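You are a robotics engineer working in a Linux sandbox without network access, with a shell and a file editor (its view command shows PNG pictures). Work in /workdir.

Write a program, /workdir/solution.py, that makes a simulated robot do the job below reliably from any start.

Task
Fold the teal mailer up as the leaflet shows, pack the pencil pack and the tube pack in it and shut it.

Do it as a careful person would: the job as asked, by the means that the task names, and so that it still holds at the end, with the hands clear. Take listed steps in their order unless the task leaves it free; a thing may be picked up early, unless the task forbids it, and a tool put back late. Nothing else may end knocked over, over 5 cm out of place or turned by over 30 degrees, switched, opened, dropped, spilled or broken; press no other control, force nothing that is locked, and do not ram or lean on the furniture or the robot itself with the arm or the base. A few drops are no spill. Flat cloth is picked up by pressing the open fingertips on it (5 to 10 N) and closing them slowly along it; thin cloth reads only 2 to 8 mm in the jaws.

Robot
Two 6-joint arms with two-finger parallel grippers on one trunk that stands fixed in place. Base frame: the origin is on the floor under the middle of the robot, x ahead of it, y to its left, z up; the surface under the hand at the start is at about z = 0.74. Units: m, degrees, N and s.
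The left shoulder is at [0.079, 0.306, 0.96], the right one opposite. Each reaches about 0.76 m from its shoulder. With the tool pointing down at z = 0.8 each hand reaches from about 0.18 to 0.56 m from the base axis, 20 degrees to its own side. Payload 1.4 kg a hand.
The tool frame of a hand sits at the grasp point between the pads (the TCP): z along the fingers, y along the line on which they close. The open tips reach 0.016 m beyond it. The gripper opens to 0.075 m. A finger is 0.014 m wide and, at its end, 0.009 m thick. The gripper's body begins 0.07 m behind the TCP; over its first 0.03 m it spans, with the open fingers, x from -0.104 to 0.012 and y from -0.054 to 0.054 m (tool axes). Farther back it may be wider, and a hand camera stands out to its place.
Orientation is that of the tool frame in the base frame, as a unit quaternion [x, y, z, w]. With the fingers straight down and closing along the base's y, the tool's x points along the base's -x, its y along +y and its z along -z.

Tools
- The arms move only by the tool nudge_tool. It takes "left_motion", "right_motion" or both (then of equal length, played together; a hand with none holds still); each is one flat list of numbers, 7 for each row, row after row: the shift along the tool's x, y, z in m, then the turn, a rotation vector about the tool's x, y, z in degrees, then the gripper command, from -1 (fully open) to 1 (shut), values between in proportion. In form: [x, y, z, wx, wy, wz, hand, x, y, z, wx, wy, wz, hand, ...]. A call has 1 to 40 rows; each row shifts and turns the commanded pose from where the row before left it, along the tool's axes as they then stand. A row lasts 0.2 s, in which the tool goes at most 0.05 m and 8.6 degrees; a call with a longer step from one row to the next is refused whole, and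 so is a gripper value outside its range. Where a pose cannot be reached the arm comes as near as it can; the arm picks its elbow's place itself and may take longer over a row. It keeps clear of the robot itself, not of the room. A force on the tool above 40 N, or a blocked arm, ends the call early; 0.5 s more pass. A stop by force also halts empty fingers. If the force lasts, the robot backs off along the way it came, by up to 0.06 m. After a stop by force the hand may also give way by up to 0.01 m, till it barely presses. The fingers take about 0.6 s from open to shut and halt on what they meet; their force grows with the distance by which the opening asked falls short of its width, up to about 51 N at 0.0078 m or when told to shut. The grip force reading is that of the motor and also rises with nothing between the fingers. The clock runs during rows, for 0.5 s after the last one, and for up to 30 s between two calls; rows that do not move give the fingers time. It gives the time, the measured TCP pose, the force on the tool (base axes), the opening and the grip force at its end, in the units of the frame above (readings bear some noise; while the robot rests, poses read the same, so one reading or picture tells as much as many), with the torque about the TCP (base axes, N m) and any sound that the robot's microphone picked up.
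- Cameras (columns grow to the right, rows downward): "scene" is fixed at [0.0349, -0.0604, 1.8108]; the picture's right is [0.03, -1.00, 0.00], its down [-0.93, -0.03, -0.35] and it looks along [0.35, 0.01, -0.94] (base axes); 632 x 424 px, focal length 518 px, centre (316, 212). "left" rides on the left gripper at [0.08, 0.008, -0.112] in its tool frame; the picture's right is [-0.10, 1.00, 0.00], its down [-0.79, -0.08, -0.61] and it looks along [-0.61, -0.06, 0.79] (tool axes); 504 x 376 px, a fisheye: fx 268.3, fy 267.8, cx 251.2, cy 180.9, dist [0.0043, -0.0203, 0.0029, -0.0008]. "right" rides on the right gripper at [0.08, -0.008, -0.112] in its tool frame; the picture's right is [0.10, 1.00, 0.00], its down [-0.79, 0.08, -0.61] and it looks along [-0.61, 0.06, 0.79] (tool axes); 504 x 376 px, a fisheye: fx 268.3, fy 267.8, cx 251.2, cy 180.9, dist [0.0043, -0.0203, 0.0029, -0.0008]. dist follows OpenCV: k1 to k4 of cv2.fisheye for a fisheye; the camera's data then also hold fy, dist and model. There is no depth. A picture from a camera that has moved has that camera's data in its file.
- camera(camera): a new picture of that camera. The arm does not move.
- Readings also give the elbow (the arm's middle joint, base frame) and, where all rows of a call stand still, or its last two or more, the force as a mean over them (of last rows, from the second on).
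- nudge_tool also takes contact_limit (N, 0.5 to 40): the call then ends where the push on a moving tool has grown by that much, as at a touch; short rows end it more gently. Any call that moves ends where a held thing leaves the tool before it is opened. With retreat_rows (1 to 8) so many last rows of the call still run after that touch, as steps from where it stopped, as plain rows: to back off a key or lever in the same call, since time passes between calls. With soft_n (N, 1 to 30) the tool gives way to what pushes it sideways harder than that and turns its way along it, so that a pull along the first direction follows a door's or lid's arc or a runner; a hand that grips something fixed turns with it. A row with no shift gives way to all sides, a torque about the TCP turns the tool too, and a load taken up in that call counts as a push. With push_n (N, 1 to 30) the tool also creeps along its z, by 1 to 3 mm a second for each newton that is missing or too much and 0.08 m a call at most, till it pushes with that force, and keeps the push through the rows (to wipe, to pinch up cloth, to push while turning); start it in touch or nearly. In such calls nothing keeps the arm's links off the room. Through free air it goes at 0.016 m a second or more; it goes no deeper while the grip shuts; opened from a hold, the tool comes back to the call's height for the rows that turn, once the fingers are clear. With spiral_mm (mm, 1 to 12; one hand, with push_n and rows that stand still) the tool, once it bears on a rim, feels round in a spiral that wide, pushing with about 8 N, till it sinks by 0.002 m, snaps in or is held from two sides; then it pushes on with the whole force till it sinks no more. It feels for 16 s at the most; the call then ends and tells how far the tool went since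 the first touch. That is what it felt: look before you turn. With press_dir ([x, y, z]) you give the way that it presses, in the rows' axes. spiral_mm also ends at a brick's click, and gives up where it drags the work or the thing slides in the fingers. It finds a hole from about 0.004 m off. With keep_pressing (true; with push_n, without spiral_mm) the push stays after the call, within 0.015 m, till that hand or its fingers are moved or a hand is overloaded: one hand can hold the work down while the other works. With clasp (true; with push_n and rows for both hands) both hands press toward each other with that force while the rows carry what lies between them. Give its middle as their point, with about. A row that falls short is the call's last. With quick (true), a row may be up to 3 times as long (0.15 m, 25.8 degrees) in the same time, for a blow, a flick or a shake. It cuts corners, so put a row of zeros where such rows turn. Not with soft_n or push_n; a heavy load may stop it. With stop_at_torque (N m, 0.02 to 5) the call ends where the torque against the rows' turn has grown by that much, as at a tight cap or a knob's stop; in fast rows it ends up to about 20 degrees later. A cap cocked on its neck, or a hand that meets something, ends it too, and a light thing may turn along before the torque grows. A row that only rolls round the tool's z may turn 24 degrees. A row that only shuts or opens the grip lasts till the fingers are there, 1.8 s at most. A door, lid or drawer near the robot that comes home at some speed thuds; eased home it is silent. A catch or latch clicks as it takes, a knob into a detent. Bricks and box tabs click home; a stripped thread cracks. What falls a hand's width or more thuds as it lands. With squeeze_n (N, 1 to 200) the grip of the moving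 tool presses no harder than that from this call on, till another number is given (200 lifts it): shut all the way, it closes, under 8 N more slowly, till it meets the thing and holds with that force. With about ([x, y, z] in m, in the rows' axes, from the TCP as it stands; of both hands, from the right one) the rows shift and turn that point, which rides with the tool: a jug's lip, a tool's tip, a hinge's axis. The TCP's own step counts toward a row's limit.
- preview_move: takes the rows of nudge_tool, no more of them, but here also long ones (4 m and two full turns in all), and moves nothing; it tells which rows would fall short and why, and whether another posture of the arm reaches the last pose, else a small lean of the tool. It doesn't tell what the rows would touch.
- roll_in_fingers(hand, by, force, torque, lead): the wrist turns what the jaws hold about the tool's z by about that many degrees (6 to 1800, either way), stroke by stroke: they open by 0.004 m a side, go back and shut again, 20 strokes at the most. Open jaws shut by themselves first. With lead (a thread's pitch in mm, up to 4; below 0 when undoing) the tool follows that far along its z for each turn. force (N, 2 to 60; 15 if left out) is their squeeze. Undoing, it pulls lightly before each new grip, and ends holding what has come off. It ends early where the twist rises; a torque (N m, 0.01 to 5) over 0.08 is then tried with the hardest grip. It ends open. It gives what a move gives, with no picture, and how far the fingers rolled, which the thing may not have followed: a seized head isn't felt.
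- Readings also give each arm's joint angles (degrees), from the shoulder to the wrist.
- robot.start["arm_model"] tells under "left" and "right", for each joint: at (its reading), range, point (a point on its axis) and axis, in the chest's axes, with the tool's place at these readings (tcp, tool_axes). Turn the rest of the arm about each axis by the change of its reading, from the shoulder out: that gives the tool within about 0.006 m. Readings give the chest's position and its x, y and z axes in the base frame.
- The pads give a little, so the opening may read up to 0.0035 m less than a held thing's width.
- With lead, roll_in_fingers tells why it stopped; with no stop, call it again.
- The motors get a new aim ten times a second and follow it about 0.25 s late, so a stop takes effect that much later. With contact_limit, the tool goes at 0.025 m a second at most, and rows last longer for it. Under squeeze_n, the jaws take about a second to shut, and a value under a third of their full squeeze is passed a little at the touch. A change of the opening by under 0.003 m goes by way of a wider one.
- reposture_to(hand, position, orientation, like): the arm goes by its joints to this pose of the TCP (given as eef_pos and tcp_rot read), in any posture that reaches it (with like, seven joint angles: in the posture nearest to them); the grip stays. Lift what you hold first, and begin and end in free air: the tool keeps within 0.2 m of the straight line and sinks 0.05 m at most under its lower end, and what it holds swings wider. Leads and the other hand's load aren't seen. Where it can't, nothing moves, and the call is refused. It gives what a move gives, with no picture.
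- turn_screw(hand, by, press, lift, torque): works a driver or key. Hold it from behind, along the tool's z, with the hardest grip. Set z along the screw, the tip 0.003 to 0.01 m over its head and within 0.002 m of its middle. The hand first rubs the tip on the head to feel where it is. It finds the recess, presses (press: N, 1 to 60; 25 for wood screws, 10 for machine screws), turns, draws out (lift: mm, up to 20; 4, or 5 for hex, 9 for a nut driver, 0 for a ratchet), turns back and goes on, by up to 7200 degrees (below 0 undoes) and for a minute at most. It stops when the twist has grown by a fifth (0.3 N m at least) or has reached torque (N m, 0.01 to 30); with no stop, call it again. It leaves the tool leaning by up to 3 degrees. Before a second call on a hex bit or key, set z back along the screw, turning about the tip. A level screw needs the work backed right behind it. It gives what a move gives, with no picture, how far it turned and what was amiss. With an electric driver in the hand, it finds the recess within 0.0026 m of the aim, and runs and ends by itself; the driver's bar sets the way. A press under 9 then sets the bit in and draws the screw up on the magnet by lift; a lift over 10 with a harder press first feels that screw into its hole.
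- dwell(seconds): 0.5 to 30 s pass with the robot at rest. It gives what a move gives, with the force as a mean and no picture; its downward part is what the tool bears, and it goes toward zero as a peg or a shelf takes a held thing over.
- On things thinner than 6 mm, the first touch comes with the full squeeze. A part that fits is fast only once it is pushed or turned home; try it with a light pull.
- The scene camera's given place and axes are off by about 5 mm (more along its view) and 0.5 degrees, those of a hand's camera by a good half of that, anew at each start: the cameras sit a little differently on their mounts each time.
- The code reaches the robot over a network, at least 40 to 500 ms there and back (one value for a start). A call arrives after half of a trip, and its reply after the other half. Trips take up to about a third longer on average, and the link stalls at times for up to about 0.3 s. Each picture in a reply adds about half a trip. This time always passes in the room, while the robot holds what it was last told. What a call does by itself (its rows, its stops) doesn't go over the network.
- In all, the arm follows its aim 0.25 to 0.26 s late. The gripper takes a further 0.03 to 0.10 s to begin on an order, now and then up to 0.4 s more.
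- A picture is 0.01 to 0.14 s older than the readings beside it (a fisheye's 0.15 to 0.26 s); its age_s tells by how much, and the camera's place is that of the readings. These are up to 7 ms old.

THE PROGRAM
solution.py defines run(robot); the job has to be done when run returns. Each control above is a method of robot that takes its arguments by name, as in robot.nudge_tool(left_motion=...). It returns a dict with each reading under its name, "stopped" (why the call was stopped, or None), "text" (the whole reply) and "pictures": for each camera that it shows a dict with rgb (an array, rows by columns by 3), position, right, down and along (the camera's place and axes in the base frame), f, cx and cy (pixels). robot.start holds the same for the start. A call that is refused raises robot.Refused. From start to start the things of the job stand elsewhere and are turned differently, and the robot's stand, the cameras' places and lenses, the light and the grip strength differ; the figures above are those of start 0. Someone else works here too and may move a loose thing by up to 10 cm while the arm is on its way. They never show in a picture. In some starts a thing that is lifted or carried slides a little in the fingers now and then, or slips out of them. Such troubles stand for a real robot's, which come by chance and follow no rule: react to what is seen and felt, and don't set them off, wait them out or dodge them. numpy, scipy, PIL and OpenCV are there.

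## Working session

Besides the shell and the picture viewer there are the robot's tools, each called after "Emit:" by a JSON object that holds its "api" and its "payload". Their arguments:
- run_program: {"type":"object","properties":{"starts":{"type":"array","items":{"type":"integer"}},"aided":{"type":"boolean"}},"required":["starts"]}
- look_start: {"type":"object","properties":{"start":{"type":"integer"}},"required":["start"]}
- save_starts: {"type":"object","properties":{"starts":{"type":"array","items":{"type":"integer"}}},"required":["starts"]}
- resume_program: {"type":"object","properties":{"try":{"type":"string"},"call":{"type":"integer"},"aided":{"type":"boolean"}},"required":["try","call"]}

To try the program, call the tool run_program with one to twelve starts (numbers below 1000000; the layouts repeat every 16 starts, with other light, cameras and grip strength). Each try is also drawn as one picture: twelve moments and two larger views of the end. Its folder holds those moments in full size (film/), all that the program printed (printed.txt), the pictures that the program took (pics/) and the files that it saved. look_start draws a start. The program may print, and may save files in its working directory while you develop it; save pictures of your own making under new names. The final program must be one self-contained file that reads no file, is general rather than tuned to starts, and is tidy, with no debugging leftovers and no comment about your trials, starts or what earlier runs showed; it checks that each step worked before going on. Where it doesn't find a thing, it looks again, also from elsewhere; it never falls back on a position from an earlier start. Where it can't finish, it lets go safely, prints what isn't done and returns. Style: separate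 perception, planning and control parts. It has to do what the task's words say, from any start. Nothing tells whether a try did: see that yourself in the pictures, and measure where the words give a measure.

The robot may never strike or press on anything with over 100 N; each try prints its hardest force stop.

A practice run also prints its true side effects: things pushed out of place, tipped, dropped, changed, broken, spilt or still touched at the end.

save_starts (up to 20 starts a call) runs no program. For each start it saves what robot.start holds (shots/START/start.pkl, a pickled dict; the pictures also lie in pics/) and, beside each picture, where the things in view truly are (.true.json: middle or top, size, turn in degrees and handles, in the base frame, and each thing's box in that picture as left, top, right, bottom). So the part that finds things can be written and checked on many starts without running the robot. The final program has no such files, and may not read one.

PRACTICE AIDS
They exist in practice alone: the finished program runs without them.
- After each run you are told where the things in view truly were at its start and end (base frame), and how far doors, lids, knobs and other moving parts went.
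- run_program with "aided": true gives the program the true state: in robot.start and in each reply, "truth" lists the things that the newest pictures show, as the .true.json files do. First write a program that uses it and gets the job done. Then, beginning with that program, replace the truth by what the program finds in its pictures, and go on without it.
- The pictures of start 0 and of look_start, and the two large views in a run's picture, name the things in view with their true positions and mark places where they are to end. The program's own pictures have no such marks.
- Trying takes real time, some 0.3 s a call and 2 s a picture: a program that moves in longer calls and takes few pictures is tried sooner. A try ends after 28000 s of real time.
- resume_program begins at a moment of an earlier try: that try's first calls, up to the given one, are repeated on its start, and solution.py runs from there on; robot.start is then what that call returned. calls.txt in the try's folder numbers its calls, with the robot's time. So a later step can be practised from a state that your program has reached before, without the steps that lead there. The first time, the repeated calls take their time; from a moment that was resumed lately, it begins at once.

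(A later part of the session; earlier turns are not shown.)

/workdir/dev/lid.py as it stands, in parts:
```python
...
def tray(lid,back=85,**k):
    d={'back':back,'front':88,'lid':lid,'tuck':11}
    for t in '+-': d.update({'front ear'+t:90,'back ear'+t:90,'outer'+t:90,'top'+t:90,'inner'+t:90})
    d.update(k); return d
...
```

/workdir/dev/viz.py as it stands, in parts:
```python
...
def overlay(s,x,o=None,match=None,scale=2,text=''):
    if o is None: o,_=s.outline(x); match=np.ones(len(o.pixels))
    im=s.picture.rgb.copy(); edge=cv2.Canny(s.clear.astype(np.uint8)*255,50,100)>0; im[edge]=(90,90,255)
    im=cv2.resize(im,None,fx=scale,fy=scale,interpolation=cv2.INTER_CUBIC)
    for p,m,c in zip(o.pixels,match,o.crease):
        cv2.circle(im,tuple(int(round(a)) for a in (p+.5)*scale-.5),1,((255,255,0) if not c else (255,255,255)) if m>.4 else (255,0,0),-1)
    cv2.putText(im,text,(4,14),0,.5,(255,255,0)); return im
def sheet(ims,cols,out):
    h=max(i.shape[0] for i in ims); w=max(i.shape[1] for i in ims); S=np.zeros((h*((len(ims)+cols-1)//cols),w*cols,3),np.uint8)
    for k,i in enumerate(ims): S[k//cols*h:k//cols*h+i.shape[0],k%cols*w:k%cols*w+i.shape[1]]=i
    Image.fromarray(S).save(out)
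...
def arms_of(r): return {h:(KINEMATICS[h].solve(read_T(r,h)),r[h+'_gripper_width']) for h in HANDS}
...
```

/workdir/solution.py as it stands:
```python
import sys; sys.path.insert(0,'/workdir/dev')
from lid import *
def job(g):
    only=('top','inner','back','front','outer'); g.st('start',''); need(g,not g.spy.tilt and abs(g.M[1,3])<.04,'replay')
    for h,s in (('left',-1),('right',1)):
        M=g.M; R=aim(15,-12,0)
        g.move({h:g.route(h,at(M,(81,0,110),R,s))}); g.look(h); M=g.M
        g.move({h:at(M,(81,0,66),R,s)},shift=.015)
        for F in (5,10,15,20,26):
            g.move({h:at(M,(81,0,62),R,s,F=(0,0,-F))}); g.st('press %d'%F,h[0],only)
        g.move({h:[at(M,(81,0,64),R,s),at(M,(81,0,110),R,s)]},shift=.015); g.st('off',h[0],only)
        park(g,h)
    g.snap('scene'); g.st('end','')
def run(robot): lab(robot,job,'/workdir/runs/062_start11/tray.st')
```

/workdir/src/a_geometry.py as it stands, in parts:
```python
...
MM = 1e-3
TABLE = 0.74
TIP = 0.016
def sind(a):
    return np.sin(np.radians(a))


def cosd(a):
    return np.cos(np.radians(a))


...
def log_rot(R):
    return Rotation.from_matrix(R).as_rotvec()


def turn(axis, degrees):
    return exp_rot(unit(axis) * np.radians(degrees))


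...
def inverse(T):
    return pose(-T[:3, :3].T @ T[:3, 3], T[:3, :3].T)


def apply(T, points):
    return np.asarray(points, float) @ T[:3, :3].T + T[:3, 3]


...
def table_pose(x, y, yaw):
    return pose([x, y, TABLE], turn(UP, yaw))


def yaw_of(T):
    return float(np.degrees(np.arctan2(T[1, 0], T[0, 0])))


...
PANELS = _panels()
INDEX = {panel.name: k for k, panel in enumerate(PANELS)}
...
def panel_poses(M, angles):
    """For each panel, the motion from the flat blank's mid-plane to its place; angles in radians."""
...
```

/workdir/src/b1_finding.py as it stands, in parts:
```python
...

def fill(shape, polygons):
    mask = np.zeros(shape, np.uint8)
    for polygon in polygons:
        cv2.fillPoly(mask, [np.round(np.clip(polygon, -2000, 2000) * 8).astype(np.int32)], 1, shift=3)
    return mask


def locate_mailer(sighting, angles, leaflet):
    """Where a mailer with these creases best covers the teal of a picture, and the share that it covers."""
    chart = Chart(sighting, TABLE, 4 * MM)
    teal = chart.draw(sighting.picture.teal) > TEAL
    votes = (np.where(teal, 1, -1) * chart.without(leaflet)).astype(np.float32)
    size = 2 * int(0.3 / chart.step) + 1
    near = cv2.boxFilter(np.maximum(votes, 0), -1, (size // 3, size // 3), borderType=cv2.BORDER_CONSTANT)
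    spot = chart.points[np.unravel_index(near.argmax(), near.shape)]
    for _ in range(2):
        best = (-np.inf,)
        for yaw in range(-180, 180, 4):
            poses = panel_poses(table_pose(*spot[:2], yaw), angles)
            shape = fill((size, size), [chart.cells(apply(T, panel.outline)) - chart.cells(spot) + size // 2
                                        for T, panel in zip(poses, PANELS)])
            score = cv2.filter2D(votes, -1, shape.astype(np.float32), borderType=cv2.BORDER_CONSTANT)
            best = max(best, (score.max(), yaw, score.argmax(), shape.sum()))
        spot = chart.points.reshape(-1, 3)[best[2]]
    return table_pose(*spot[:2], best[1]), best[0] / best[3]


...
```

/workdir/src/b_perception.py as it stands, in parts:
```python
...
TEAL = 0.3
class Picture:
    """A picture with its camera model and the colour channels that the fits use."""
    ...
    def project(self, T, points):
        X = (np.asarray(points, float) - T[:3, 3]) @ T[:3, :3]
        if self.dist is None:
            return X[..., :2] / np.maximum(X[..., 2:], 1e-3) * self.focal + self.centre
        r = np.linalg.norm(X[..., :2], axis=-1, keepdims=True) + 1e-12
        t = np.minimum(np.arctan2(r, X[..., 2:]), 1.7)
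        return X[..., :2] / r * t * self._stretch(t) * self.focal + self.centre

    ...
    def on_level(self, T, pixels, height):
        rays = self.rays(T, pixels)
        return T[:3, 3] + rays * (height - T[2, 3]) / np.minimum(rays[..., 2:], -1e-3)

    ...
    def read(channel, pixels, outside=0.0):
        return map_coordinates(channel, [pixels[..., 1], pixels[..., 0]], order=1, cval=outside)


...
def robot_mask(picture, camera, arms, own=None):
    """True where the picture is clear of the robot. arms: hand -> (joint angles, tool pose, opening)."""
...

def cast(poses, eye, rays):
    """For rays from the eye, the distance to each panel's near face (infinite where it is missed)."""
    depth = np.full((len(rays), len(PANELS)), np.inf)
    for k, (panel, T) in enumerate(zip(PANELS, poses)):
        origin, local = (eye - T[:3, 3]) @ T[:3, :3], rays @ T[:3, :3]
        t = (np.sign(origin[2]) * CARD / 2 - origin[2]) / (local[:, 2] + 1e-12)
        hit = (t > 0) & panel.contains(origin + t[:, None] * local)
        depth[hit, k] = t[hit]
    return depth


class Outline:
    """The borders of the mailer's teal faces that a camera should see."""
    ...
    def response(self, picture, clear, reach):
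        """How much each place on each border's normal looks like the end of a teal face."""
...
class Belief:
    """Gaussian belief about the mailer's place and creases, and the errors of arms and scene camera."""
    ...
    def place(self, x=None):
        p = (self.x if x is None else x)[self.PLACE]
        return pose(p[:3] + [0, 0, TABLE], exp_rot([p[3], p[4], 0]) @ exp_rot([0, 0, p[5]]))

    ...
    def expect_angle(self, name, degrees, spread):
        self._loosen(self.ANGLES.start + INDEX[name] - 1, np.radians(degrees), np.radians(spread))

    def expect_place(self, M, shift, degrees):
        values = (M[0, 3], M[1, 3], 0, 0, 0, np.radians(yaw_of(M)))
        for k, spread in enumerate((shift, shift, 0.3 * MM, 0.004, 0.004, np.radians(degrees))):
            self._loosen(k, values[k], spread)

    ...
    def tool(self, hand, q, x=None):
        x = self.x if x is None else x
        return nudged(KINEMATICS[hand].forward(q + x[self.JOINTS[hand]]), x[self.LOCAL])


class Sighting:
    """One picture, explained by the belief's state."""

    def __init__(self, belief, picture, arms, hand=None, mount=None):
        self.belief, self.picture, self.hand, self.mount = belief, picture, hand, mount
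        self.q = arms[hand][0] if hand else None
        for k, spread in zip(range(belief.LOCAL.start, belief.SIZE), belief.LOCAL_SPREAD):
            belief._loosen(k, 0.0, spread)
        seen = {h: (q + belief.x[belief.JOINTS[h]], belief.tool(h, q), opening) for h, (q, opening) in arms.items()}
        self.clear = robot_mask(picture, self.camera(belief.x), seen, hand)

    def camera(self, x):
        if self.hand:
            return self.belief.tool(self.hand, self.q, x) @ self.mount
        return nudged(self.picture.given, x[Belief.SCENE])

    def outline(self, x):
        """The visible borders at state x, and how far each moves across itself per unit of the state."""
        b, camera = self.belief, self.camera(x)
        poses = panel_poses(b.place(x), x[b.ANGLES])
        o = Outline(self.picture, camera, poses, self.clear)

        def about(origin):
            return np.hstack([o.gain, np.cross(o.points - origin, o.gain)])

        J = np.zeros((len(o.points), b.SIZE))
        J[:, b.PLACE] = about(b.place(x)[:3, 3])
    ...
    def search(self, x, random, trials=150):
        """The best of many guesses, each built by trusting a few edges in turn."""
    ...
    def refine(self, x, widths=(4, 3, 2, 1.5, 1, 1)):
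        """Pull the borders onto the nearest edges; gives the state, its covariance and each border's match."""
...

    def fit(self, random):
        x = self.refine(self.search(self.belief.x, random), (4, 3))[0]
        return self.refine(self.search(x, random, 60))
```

View /workdir/tmp/a.png

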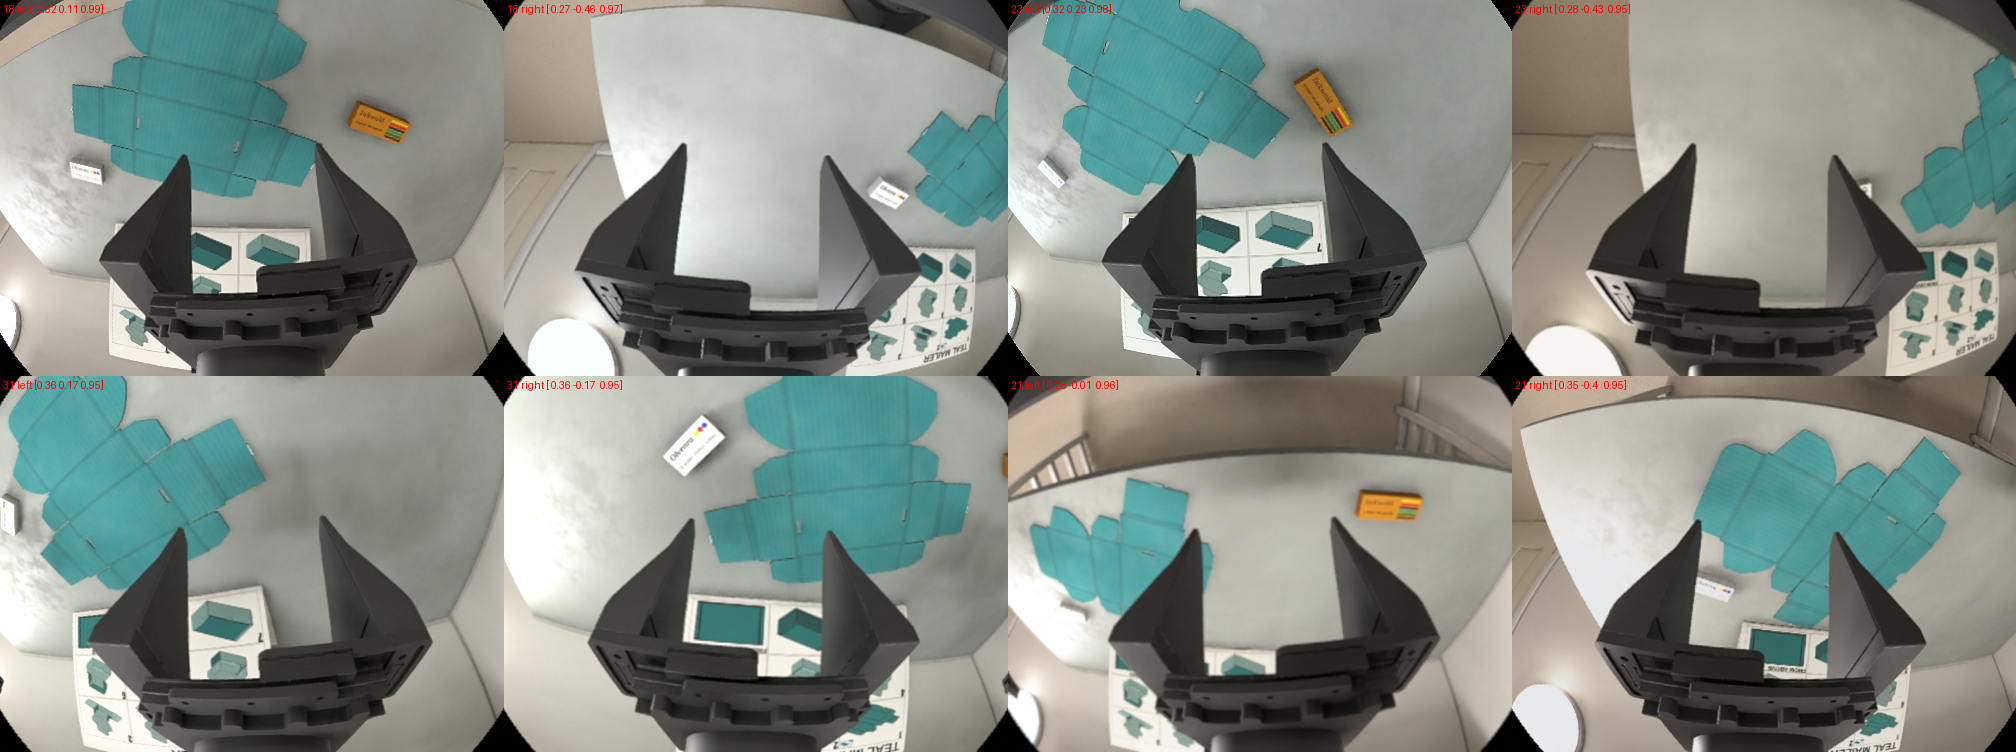

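```bash
cd /workdir; python - <<'E'
s=open('src/b_perception.py').read()
s=s.replace('''def cast(poses, eye, rays):''','''RIMS = [np.vstack([np.linspace(a, b, int(np.linalg.norm(b - a) / 0.02) + 1, endpoint=False)
                   for a, b in zip(panel.outline, np.roll(panel.outline, -1, 0))]) for panel in PANELS]


def fill(shape, polygons):
    mask = np.zeros(shape, np.uint8)
    for polygon in polygons:
        cv2.fillPoly(mask, [np.round(np.clip(polygon, -2000, 2000) * 8).astype(np.int32)], 1, shift=3)
    return mask


def cast(poses, eye, rays):''')
old=s[s.index('class Sighting:'):s.index('    def camera(self, x):')]
new='''class Sighting:
    """One picture, explained by the belief's state."""

    def __init__(self, belief, picture, arms, hand=None, mount=None, leaflet=()):
        self.belief, self.picture, self.hand, self.mount = belief, picture, hand, mount
        self.q = arms[hand][0] if hand else None
        for k, spread in zip(range(belief.LOCAL.start, belief.SIZE), belief.LOCAL_SPREAD):
            belief.loosen(k, 0.0, spread)
        seen = {h: (q + belief.x[belief.JOINTS[h]], belief.tool(h, q), opening) for h, (q, opening) in arms.items()}
        camera = self.camera(belief.x)
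        self.clear = robot_mask(picture, camera, seen, hand)
        rows, columns = np.indices(self.clear.shape)
        ground = picture.on_level(camera, np.dstack([columns, rows]), TABLE)[..., :2]
        self.table = (ground[..., 0] < 0.95) & (abs(ground[..., 1]) < 0.9)
        if len(leaflet):
            faces = ConvexHull(np.vstack([leaflet, leaflet + 9 * (leaflet - camera[:2, 3])])).equations
            self.table &= (ground @ faces[:, :2].T + faces[:, 2]).max(2) > 0

'''
s=s.replace(old,new).replace('_loosen','loosen')
old=s[s.index('    def fit(self, random):'):]
new='''    def silhouette(self, x):
        """The areas (m2) where picture and state both show the mailer, and where only one of them does."""
        b, camera = self.belief, self.camera(x)
        poses = panel_poses(b.place(x), x[b.ANGLES])
        drawn = fill(self.clear.shape, [self.picture.project(camera, apply(T, rim)) for T, rim in zip(poses, RIMS)]) > 0
        teal = self.picture.teal > TEAL
        differ = (drawn & ~teal | teal & ~drawn & self.table) & self.clear
        differ = cv2.morphologyEx(differ.astype(np.uint8), cv2.MORPH_OPEN, np.ones((3, 3)))
        pixel = (np.linalg.norm(camera[:3, 3] - b.place(x)[:3, 3]) / self.picture.focal[0]) ** 2
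        return (drawn & teal & self.clear).sum() * pixel, differ.sum() * pixel

    def merit(self, x):
        """How well a state explains the picture's edges and its teal."""
        b, camera = self.belief, self.camera(x)
        o = Outline(self.picture, camera, panel_poses(b.place(x), x[b.ANGLES]), self.clear)
        t, strength = o.response(self.picture, self.clear, 5)
        found = (np.minimum(strength * 2.5, 1) * np.exp(-0.5 * (t / 3) ** 2)).max(1)
        return (found - 0.4) @ o.weight - self.silhouette(x)[1] / (40 * MM * MM)

    def scan(self, x, k):
        """The state with the one crease k turned to where it best explains the picture."""
        mean, spread = self.belief.x[k], np.sqrt(self.belief.P[k, k])
        options = np.tile(x, (int(5 * spread / np.radians(5)) + 1, 1))
        options[:, k] = mean + np.linspace(-2.5, 2.5, len(options)) * spread
        return max(options, key=lambda y: self.merit(y) - ((y[k] - mean) / spread) ** 2)

    def fit(self, random):
        """Explain the picture; creases that are hardly known are first tried all along their range."""
        b = self.belief
        vague = [k for k in range(b.ANGLES.start, b.ANGLES.stop) if b.P[k, k] > np.radians(11) ** 2]
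        guesses = [self.refine(self.search(b.x, random), (4, 3))[0] for _ in range(3)]
        x = max(guesses, key=self.merit)
        for k in vague + vague[:-1]:
            x = self.scan(x, k)
        guesses = [self.refine(x), self.refine(self.search(x, random, 60))]
        return Fit(self, *max(guesses, key=lambda guess: self.merit(guess[0])))


class Fit:
    """A state found in a picture, its covariance, and whether it can be trusted."""

    def __init__(self, sighting, x, P, outline, match):
        self.sighting, self.x, self.P, self.outline, self.match = sighting, x, P, outline, match
        shared, differing = sighting.silhouette(x)
        self.agreement = shared / (shared + differing + 1e-9)
        self.support = outline.weight @ (match > 0.4)
        self.share = self.support / (outline.weight.sum() + 1e-9)
        self.sound = self.support > 25 and self.share > 0.5 and self.agreement > 0.75
'''
s=s.replace(old,new)
open('src/b_perception.py','w').write(s)
s=open('src/b1_finding.py').read()
s=s[:s.index('def fill(')]+s[s.index('def locate_mailer'):]
open('src/b1_finding.py','w').write(s)
E
cat > dev/t_track.py <<'E'
import sys,pickle,glob,time,os; sys.path.insert(0,'/workdir/dev')
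from viz import *
from b1_finding import *
import c_control
seed=int(sys.argv[1]); runs=sys.argv[2:]; rng=np.random.default_rng(seed); ims=[]
LEAF=np.array([[.70,-.2],[.70,.2],[.8,.2],[.8,-.2]])
for r in runs:
    d=glob.glob(f'/workdir/runs/{r}_*')[0]; L=pickle.load(open(d+'/log.pkl','rb')); sts=glob.glob(d+'/*.st') or ['/workdir/runs/062_start11/tray.st']; st=pickle.load(open(sts[0],'rb'))
    for e in L['log']:
        c=e['cam']
        if c=='scene' or e['tilt']>1: continue
        def make(noise):
            b=Belief(); b.x,b.P=st['x'].copy(),st['P'].copy(); n=rng.normal(size=3)*noise
            b.expect_place(table_pose(e['M'][0,3]+n[0]*.006,e['M'][1,3]+n[1]*.006,yaw_of(e['M'])+n[2]*3),*((.008,4) if noise else (.001,.6)))
            moved=[k for k,v in e['ang'].items() if abs(v)>5 and k in e['fresh'] and k[:3] not in('top','inn','out')]; wide=rng.choice(moved) if noise and moved else None
            for k in INDEX:
                if k=='floor': continue
                v=e['ang'].get(k,0)
                if k==wide: b.expect_angle(k,v+rng.uniform(-50,50),30)
                elif noise and abs(v)>5: b.expect_angle(k,v+rng.normal()*4,6)
                else: b.expect_angle(k,v,1.5 if k in e['fresh'] or abs(v)<1 else 8)
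            S=Sighting(b,Picture(e['pic']),arms_of(e['state']),c,L['mounts'][c],LEAF); t=time.time(); f=S.fit(rng)
            return f,inverse(b.place(f.x))@b.tool(c,S.q,f.x),wide,time.time()-t
        f0,T0,_,_=make(0); f,T,wide,t=make(1); A=np.degrees(f.x[Belief.ANGLES]); sd=np.degrees(np.sqrt(np.diag(f.P)[Belief.ANGLES]))
        err={k:(A[INDEX[k]-1]-v,sd[INDEX[k]-1]) for k,v in e['ang'].items() if k in e['fresh']}
        print(r,e['n'],c[0],'d[%.1f %.1f %.1f] %.1f'%(*(apply(T,[0,0,TIP])-apply(T0,[0,0,TIP]))*1e3,np.degrees(np.linalg.norm(log_rot(T[:3,:3].T@T0[:3,:3])))),'sup%.0f sh%.2f ag%.2f'%(f.support,f.share,f.agreement),'t%.1f'%t,'wide',wide,'%.0f(%.0f)'%err[wide] if wide else '',' '.join('%s:%.0f(%.0f)'%(k,*v) for k,v in err.items() if abs(v[0])>5 and k!=wide),flush=True)
        ims.append(overlay(f.sighting,f.x,f.outline,f.match,1,'%s %d'%(r,e['n'])))
sheet(ims[:12],4,'/workdir/tmp/track%d.png'%seed)
E
export OMP_NUM_THREADS=1 OPENBLAS_NUM_THREADS=1; python dev/t_track.py 0 040 044 046 050 058 060 > tmp/f0.txt 2>&1 & python dev/t_track.py 1 051 055 056 057 062 069 047 > tmp/f1.txt 2>&1; wait; cat tmp/f0.txt tmp/f1.txt
```

```text
040 13 r d[1.8 0.0 0.7] 0.5 sup82 sh0.88 ag0.94 t1.5 wide front 1(2) 
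044 24 r d[-0.3 1.1 -0.4] 0.2 sup106 sh0.92 ag0.97 t1.7 wide front 2(1) 
044 34 r d[-0.0 -0.0 0.2] 0.0 sup108 sh0.84 ag0.99 t1.9 wide front -1(5) 
046 43 l d[-0.8 1.6 -0.4] 0.3 sup113 sh0.80 ag0.99 t1.7 wide front 96(2) 
046 47 r d[0.1 -1.6 -0.4] 0.2 sup102 sh0.80 ag0.96 t1.7 wide tuck 1(1) 
046 56 r d[-10.9 -10.4 -2.1] 0.7 sup22 sh0.40 ag0.74 t1.6 wide back 119(2) 
050 71 r d[-0.7 0.0 -0.9] 0.1 sup109 sh0.84 ag0.97 t1.5 wide back 2(1) 
050 79 l d[0.4 0.0 -0.7] 0.1 sup150 sh0.88 ag0.99 t2.6 wide lid -2(1) 
050 87 l d[0.7 0.6 -0.2] 0.3 sup143 sh0.92 ag0.97 t1.7 wide back ear+ 31(30) 
058 79 l d[0.2 0.2 -0.3] 0.0 sup112 sh0.90 ag0.98 t2.0 wide back 2(2) 
058 85 l d[2.0 0.7 -0.6] 0.3 sup150 sh0.93 ag0.97 t2.0 wide back 0(1) 
058 91 l d[-0.0 -0.1 -0.4] 0.1 sup103 sh0.89 ag0.97 t2.4 wide back 4(1) 
058 97 l d[2.0 1.2 -1.1] 0.2 sup172 sh0.92 ag0.99 t2.1 wide front ear- -4(4) 
060 113 r d[-0.5 -0.1 -0.5] 0.2 sup110 sh0.88 ag0.97 t2.6 wide back ear- -48(30) 
060 119 r d[0.2 0.3 -0.0] 0.3 sup126 sh0.95 ag0.96 t2.3 wide back ear+ -3(1) 
060 125 r d[-0.4 0.2 -0.1] 0.1 sup140 sh0.85 ag0.98 t1.9 wide front ear- -31(30) 
051 96 l d[1.0 0.2 -0.2] 0.2 sup180 sh0.95 ag0.99 t2.0 wide back 0(1) back ear+:-10(6)
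051 114 r d[-0.9 1.1 0.3] 0.8 sup62 sh0.73 ag0.99 t1.5 wide front 7(1) top-:-6(5) back ear+:-5(2)
056 79 l d[-0.0 0.3 -0.6] 0.1 sup141 sh0.91 ag0.98 t1.9 wide back 3(2) 
056 85 l d[0.3 0.2 -0.6] 0.2 sup127 sh0.79 ag0.99 t1.9 wide front ear- -25(30) 
056 91 l d[-0.0 0.0 -0.3] 0.1 sup120 sh0.84 ag0.97 t2.1 wide lid -3(1) back ear+:-9(6)
056 97 l d[2.6 1.4 -1.1] 0.3 sup173 sh0.92 ag1.00 t2.2 wide front 1(1) back ear+:-7(6)
057 79 l d[-0.1 0.4 -0.1] 0.2 sup132 sh0.90 ag0.98 t1.9 wide back ear+ 2(30) 
057 85 l d[2.6 0.2 -1.0] 0.5 sup110 sh0.84 ag0.98 t1.8 wide front -24(30) 
057 91 l d[0.4 -0.4 -0.1] 0.1 sup121 sh0.89 ag0.98 t1.7 wide back ear+ -29(30) 
057 97 l d[2.2 1.1 -0.7] 0.3 sup170 sh0.92 ag0.99 t2.0 wide back ear+ 21(30) 
062 114 r d[-0.5 -0.2 -0.3] 0.1 sup111 sh0.88 ag0.97 t2.1 wide front -0(1) 
062 120 r d[-0.5 0.3 -0.1] 0.2 sup128 sh0.95 ag0.96 t1.8 wide front ear- -46(30) 
062 126 r d[-1.5 0.6 -0.4] 0.1 sup142 sh0.87 ag0.97 t2.9 wide front ear- 12(30) 
069 142 l d[0.2 0.3 -0.1] 0.2 sup131 sh0.87 ag0.99 t1.8 wide lid -0(2) top-:-6(6) front ear-:-8(1)
069 152 r d[-0.3 0.1 -0.8] 0.1 sup142 sh0.93 ag0.99 t2.3 wide back ear+ -9(1) front ear-:-6(6) inner-:7(6)
```

View /workdir/tmp/track0.png

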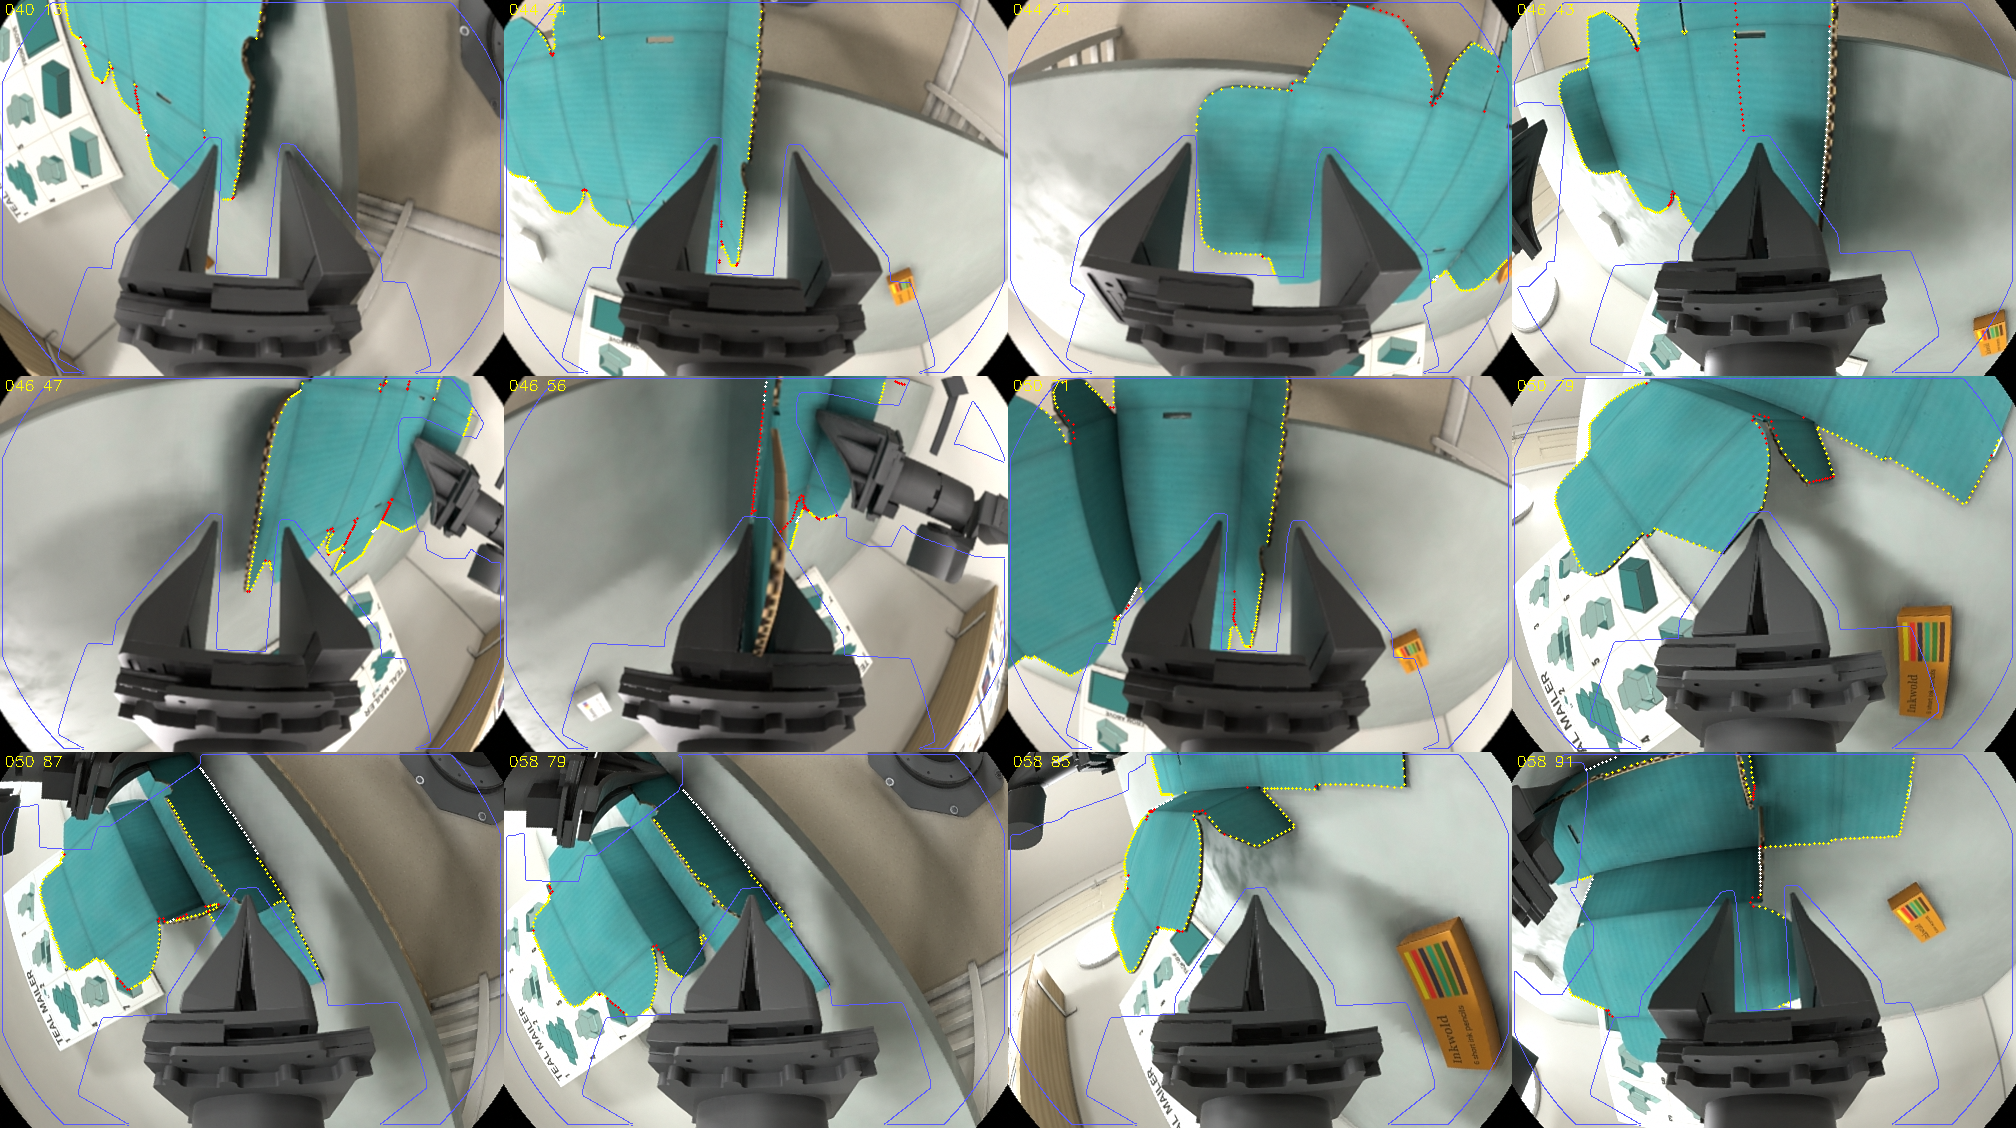

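```bash
cd /workdir; cat runs/036_start6/solution.py; grep -E ' (open|lift)' runs/036_start6/printed.txt | cut -c1-190 | head -40; cat runs/024_start3/solution.py | head -20; tail -12 runs/024_start3/printed.txt | cut -c1-200; cat runs/040_start11/printed.txt | head -12 | cut -c1-200
python - <<'E'
import sys,pickle; sys.path.insert(0,'/workdir/dev')
from viz import *
s=pickle.load(open('/workdir/shots/11/start.pkl','rb')); P=Picture(s['pictures']['scene'])
px=(np.array([[1598,739],[1721,727],[1724,640],[1583,653]])-[1422,636])/.75
def corners(p):
    x,y,yaw,W,H,lean=p; R=turn(UP,yaw); up=np.array([sind(lean),0,cosd(lean)])*H
    return np.array([[0,W/2,0],[0,-W/2,0],up+[0,-W/2,0],up+[0,W/2,0]])@R.T+[x,y,TABLE]
r=least_squares(lambda p:(P.project(P.given,corners(p))-px).ravel(),[.7,0,0,.4,.3,20]); print(r.x,r.fun)
E
```

```text
import sys; sys.path.insert(0,'/workdir/dev')
from ops2 import *
def trial(g,s,N,S,a0,a1=8,gap=.006,deg=4):
    h=s.h; arm=g.arms[h]; M=g.M; d=OPEN; x=s.L+gap-d-FINGER; off=lambda dd:-(dd/2+FINGER); A=lambda: sum(g.spy.ang.get(k,0) for k in (s.name,'top'+s.name[-1],'outer'+s.name[-1]))
    G=lambda: g.spy.last[h+'_gripper_force']
    g.move({h:[s.way(M,x,.015,-a0,off(d),d),s.way(M,x,.008,-a0,off(d))]},shift=.008,squeeze_n=200); x-=(s.now(g,M,off(d))[0]-x)*.7
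    g.move({h:[s.way(M,x,.003,-a0,off(d),F=(0,-2)),s.way(M,x,.001,-a0,off(d),F=(0,-N))]},shift=.003)
    x,w=s.now(g,M,off(d)); out='N%d S%d a0 %.0f | x%.0f lean%.1f F%.0f'%(N,S,a0,x*1e3,s.lean(g,M),arm.force[2])
    g.move({h:s.way(M,x,w,-a0,off(d-.005),s.L-.002,(0,-N))},squeeze_n=S,hold=4); out+=' | w%.1f g%.0f lean%.1f A%.1f'%(arm.width*1e3,G(),s.lean(g,M),A())
    x,w=s.now(g,M,off(arm.width)); g.move({h:s.way(M,x,w,-a1,off(arm.width),s.L-.006,(0,-N))},degrees=deg); out+=' | w%.1f g%.0f lean%.1f A%.1f'%(arm.width*1e3,G(),s.lean(g,M),A())
    g.move({h:arm.way},hold=7); out+=' | w%.1f lean%.1f A%.1f'%(arm.width*1e3,s.lean(g,M),A())
    o=off(arm.width); x,w=s.now(g,M,o)
    g.move({h:s.way(M,x,w,-a1,o,d,(0,-N*.5))},hold=2,squeeze_n=200)
    g.move({h:[s.way(M,x,.003,-a1,o),s.way(M,x,.015,0,o)]},shift=.02); print(out,'| rest %.1f'%A())
def job(g):
    g.look('scene'); M=g.M
    s=best_pinch(M,'inner+',('right',),28); h=s.h
    g.move({h:g.arms[h].swing(s.way(M,.015,.07,3,0,OPEN))+[s.way(M,.015,.022,3)]}); g.look(h)
    for N,S,a0 in ((28,9,-3.5),(28,14,-3.5),(28,20,-3.5),(18,9,-3.5),(18,14,-3.5),(18,6,-3.5),(28,9,-7),(28,14,-7),(28,14,-1.5),(28,14,-10),(12,9,-5),(28,9,-3.5)):
        trial(g,s,N,S,a0)
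def run(robot): lab(robot,job)
import sys; sys.path.insert(0,'/workdir/dev')
from rig3 import *
def run(robot):
    g=Rig3(robot); h='right'
    try:
        M=g.mailer()
        pinch(g,h,M,[.05,-.0515,0],[0,-1,0],[1,0,0],0,33,.058)
        if g.truth["front wall"]["now"]<5: return
        M=g.mailer()
        L=lambda w,N=0: at(M,[-.065,.03,w],frame([.7,.2,-1],[0,-1,0]),np.array([0,0,TIP]),[0,0,-N],0)
        R=hand_R([0,-1,0],[1,0,0],-17,20)
        def arc(a,r=.045,c=-.0515): return at(M,[.06,c-r*cd(a),.003+r*sd(a)],R,np.array([.007,0,TIP]),op=0)
        g.run({'left':[L(.1),L(.02),L(.003),L(.003,15)],h:[arc(45,.12),arc(5,.08)]}); st(g,'hold')
        g.run({h:[arc(2,.07),arc(3,.05),arc(20)]},ds=.01); st(g,'under','r')
        lo=20
        for top,wait in ((90,0),(90,10),(90,0),(125,0),(150,0),(175,0),(175,10),(175,0)):
            g.run({h:[arc(a) for a in range(lo,top+1,5)]},ds=.015,hold=1); st(g,'to %d'%top,'r')
            if wait: g.dwell(wait); st(g,'held','r')
            lo=int(top*.5)//5*5-15
            g.run({h:[arc(a) for a in range(top,lo,-10)]+[arc(lo,.05),arc(lo,.075)]},ds=.02); st(g,'rel','r')
23 to 125 t 60.4 [370 1 742] -90.0 0 front wall=14.6 | R[60 -35 39]z[-19 17]F[1 -2 -0] 0.0mm 35N
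24 rel t 63.4 [370 1 742] -90.0 0 front wall=14.6 | R[57 -117 56]z[-19 16]F[-1 1 -0] 0.0mm 36N
26 to 150 t 70.5 [370 1 742] -90.0 0 front wall=14.6 | R[59 -22 25]z[-19 16]F[1 -1 1] 0.0mm 36N
27 rel t 73.6 [370 1 742] -90.0 0 front wall=14.6 | R[57 -99 70]z[-19 17]F[0 0 -3] 0.0mm 36N
29 to 175 t 81.1 [370 1 742] -90.0 0 front wall=14.6 | R[58 -14 7]z[-19 17]F[1 -0 1] 0.0mm 36N
30 rel t 84.7 [370 1 742] -90.0 0 front wall=14.6 | R[56 -86 76]z[-19 17]F[0 1 -1] 0.0mm 36N
32 to 175 t 91.7 [370 1 742] -90.0 0 front wall=14.6 | R[59 -14 8]z[-19 17]F[-0 -0 1] 0.0mm 36N
33 held t 102.4 [370 1 742] -90.0 0 front wall=14.6 | R[59 -14 7]z[-19 17]F[0 -1 -0] 0.0mm 36N
34 rel t 106.1 [370 1 742] -90.0 0 front wall=14.6 | R[55 -86 75]z[-19 17]F[0 0 -1] 0.0mm 36N
36 to 175 t 113.2 [370 1 742] -90.0 0 front wall=14.6 | R[58 -14 8]z[-19 17]F[1 -1 0] 0.0mm 36N
37 rel t 116.7 [370 1 742] -90.0 0 front wall=14.6 | R[56 -88 74]z[-19 17]F[-1 0 -1] 0.0mm 35N
40 later t 139.9 [370 1 742] -90.0 0 front wall=14.6 | L[-63 19 65]z[34 8]F[0 1 0] 0.0mm 39N | R[57 -124 55]z[-19 16]F[-1 1 0] 0.0mm 36N
clamp front right [ 1. -0. -0.] [-0.06   -0.0515  0.    ] -15 margin -3
   look right 151 0.89 local [-0 -2 0] [-0.3 -0.   0.1]
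14 under t28 [420 -96 -115] front=21 |R[-56 -128 3] e[4 -25 -1] F[4 -12 14] w36 g0
15 clamped t31 [430 -95 -115]tilt2 back=2 front=55 |R[-55 -73 43] e[-0 5 6] F[0 0 1] w3 g33
MARK clamped 16
17 bend 90 lean 2 t33 [430 -94 -115] front=86 |R[-54 -53 44] e[0 6 3] F[3 -2 3] w2 g33
18 bend 90 lean 2 t34 [408 -149 -149] front=87 |R[-55 -50 46] e[-2 3 2] F[-3 0 2] w2 g33
19 bend 48 lean 43 t36 [406 -148 -150] front=46 |R[-55 -80 34] e[-1 -1 3] F[-1 0 0] w2 g33
20    free t38 [406 -148 -150] front=45 |R[-53 -80 32] e[1 -0 1] F[2 1 1] w31 g0
22 bend 90 lean 1 t47 [405 -148 -149] front=88 |R[-55 -48 43] e[1 3 2] F[-2 -0 2] w2 g51
23 bend 48 lean 43 t49 [405 -148 -150] front=47 |R[-53 -78 33] e[1 1 1] F[4 2 3] w2 g52
24    free t50 [405 -148 -150] front=47 |R[-54 -79 33] e[1 0 2] F[2 1 0] w30 g0
[ 0.725  -0.0778 -1.5575  0.4362  0.2861 40.4114] [ 0.327  -0.0506  0.1884 -0.0021 -0.1437  0.231  -0.305  -0.1824]
```

```bash
cd /workdir; cat runs/036_start6/printed.txt | cut -c1-200; grep -l 'inner' runs/0[123]*/solution.py; cat runs/037_start11/printed.txt | cut -c1-170 | head -12;  grep -E 'under|clamped' runs/04[56]_start11/printed.txt | cut -c1-220
```

```text
   look scene 373 0.97 local [0 0 0] [0. 0. 0.]
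pinch inner+ right [ 0. -1.  0.] [ 0.153 -0.03   0.   ] margin 23
   look right 176 0.91 local [-2 0 -0] [ 0.1 -0.4 -0.2]
N28 S9 a0 -4 | x-17 lean0.3 F34 | w67.4 g8 lean0.4 A0.9 | w67.3 g6 lean-6.3 A9.0 | w67.3 lean-6.3 A9.0 | rest 1.8
N28 S14 a0 -4 | x-16 lean0.3 F34 | w67.7 g11 lean0.4 A1.5 | w66.9 g15 lean-7.0 A10.3 | w66.9 lean-7.0 A10.5 | rest 1.7
N28 S20 a0 -4 | x-15 lean0.1 F32 | w61.6 g15 lean0.7 A1.6 | w60.5 g20 lean-7.1 A10.1 | w60.4 lean-7.1 A10.2 | rest 1.7
N18 S9 a0 -4 | x-18 lean1.0 F24 | w63.2 g7 lean1.0 A1.6 | w61.9 g6 lean-8.0 A11.3 | w61.9 lean-8.0 A11.3 | rest 1.7
N18 S14 a0 -4 | x-18 lean0.8 F24 | w61.8 g9 lean1.1 A1.8 | w60.1 g12 lean-7.4 A10.7 | w60.1 lean-7.4 A10.7 | rest 1.6
N18 S6 a0 -4 | x-18 lean1.2 F26 | w67.1 g4 lean0.9 A1.5 | w63.2 g13 lean-8.0 A11.1 | w51.1 lean-8.7 A1.9 | rest 2.0
N28 S9 a0 -7 | x-16 lean2.0 F35 | w54.7 g1 lean1.4 A0.9 | w54.6 g7 lean-6.8 A8.3 | w54.6 lean-6.8 A8.3 | rest 0.6
N28 S14 a0 -7 | x-17 lean2.0 F36 | w55.7 g2 lean1.2 A1.0 | w55.4 g14 lean-6.4 A8.5 | w55.4 lean-6.4 A8.6 | rest 1.1
N28 S14 a0 -2 | x-17 lean0.2 F33 | w73.0 g9 lean0.2 A1.3 | w67.9 g12 lean-6.7 A8.3 | w67.9 lean-6.8 A8.3 | rest 2.0
N28 S14 a0 -10 | x-17 lean5.2 F38 | w53.8 g0 lean2.7 A2.0 | w54.4 g0 lean-7.9 A0.2 | w50.2 lean-7.6 A0.2 | rest 0.8
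N12 S9 a0 -5 | x-19 lean3.6 F21 | w55.9 g1 lean1.6 A0.2 | w53.3 g0 lean-8.9 A0.0 | w50.1 lean-8.5 A0.0 | rest 0.2
N28 S9 a0 -4 | x-18 lean0.4 F34 | w72.1 g6 lean0.4 A0.8 | w69.6 g20 lean-7.1 A8.6 | w69.6 lean-7.2 A8.7 | rest 2.0
runs/036_start6/solution.py
   look scene 374 0.97 local [0 0 0] [0. 0. 0.]
pinch front right [ 1. -0. -0.] [ 0.05   -0.0515  0.    ] margin 14
   look right 133 0.83 local [1 0 -0] [-0.2 -0.1  0.2]
5 touch t10 [420 -96 -115]  |R[53 -33 3] e[3 -2 0] F[0 0 4] w75 g0
6 press lean 1.4 t12 [420 -96 -115]  |R[55 -38 -2] e[5 -5 -4] F[1 0 29] w75 g0
7 squeeze lean 2.8 t14 [420 -96 -115]  |R[55 -38 -2] e[5 0 -0] F[2 1 30] w68 g9
8 lift lean -15.9 t17 [420 -96 -115] front=22 |R[54 -33 -1] e[4 6 1] F[-1 -1 27] w66 g14
9 lift lean -37.4 t18 [420 -96 -115] front=50 |R[55 -31 -4] e[5 3 -2] F[3 -2 28] w61 g8
11 open t23 [420 -96 -115] front=21 |R[50 -34 80] e[0 -1 0] F[-0 1 -1] w75 g0
MARK pinched 11
clamp front right [ 1. -0. -0.] [-0.05   -0.0515  0.    ] -20 margin 22
SETBACK the right hand fell short: row 10 (row 10: the arm would meet the robot's body; short by 0.013 m and 0.0 degrees)
runs/046_start11/printed.txt:48 under t106 [382 -34 180] front=68 front ear+=-2 front ear-=-2 tuck=32 |R[1 249 5] e[1 -1 -1] F[-1 0 -0] w36 g0
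runs/046_start11/printed.txt:49 clamped t108 [382 -34 180] front=68 front ear+=-2 front ear-=-2 lid=3 tuck=58 |R[1 222 33] e[1 -3 2] F[-1 2 1] w2 g46
```

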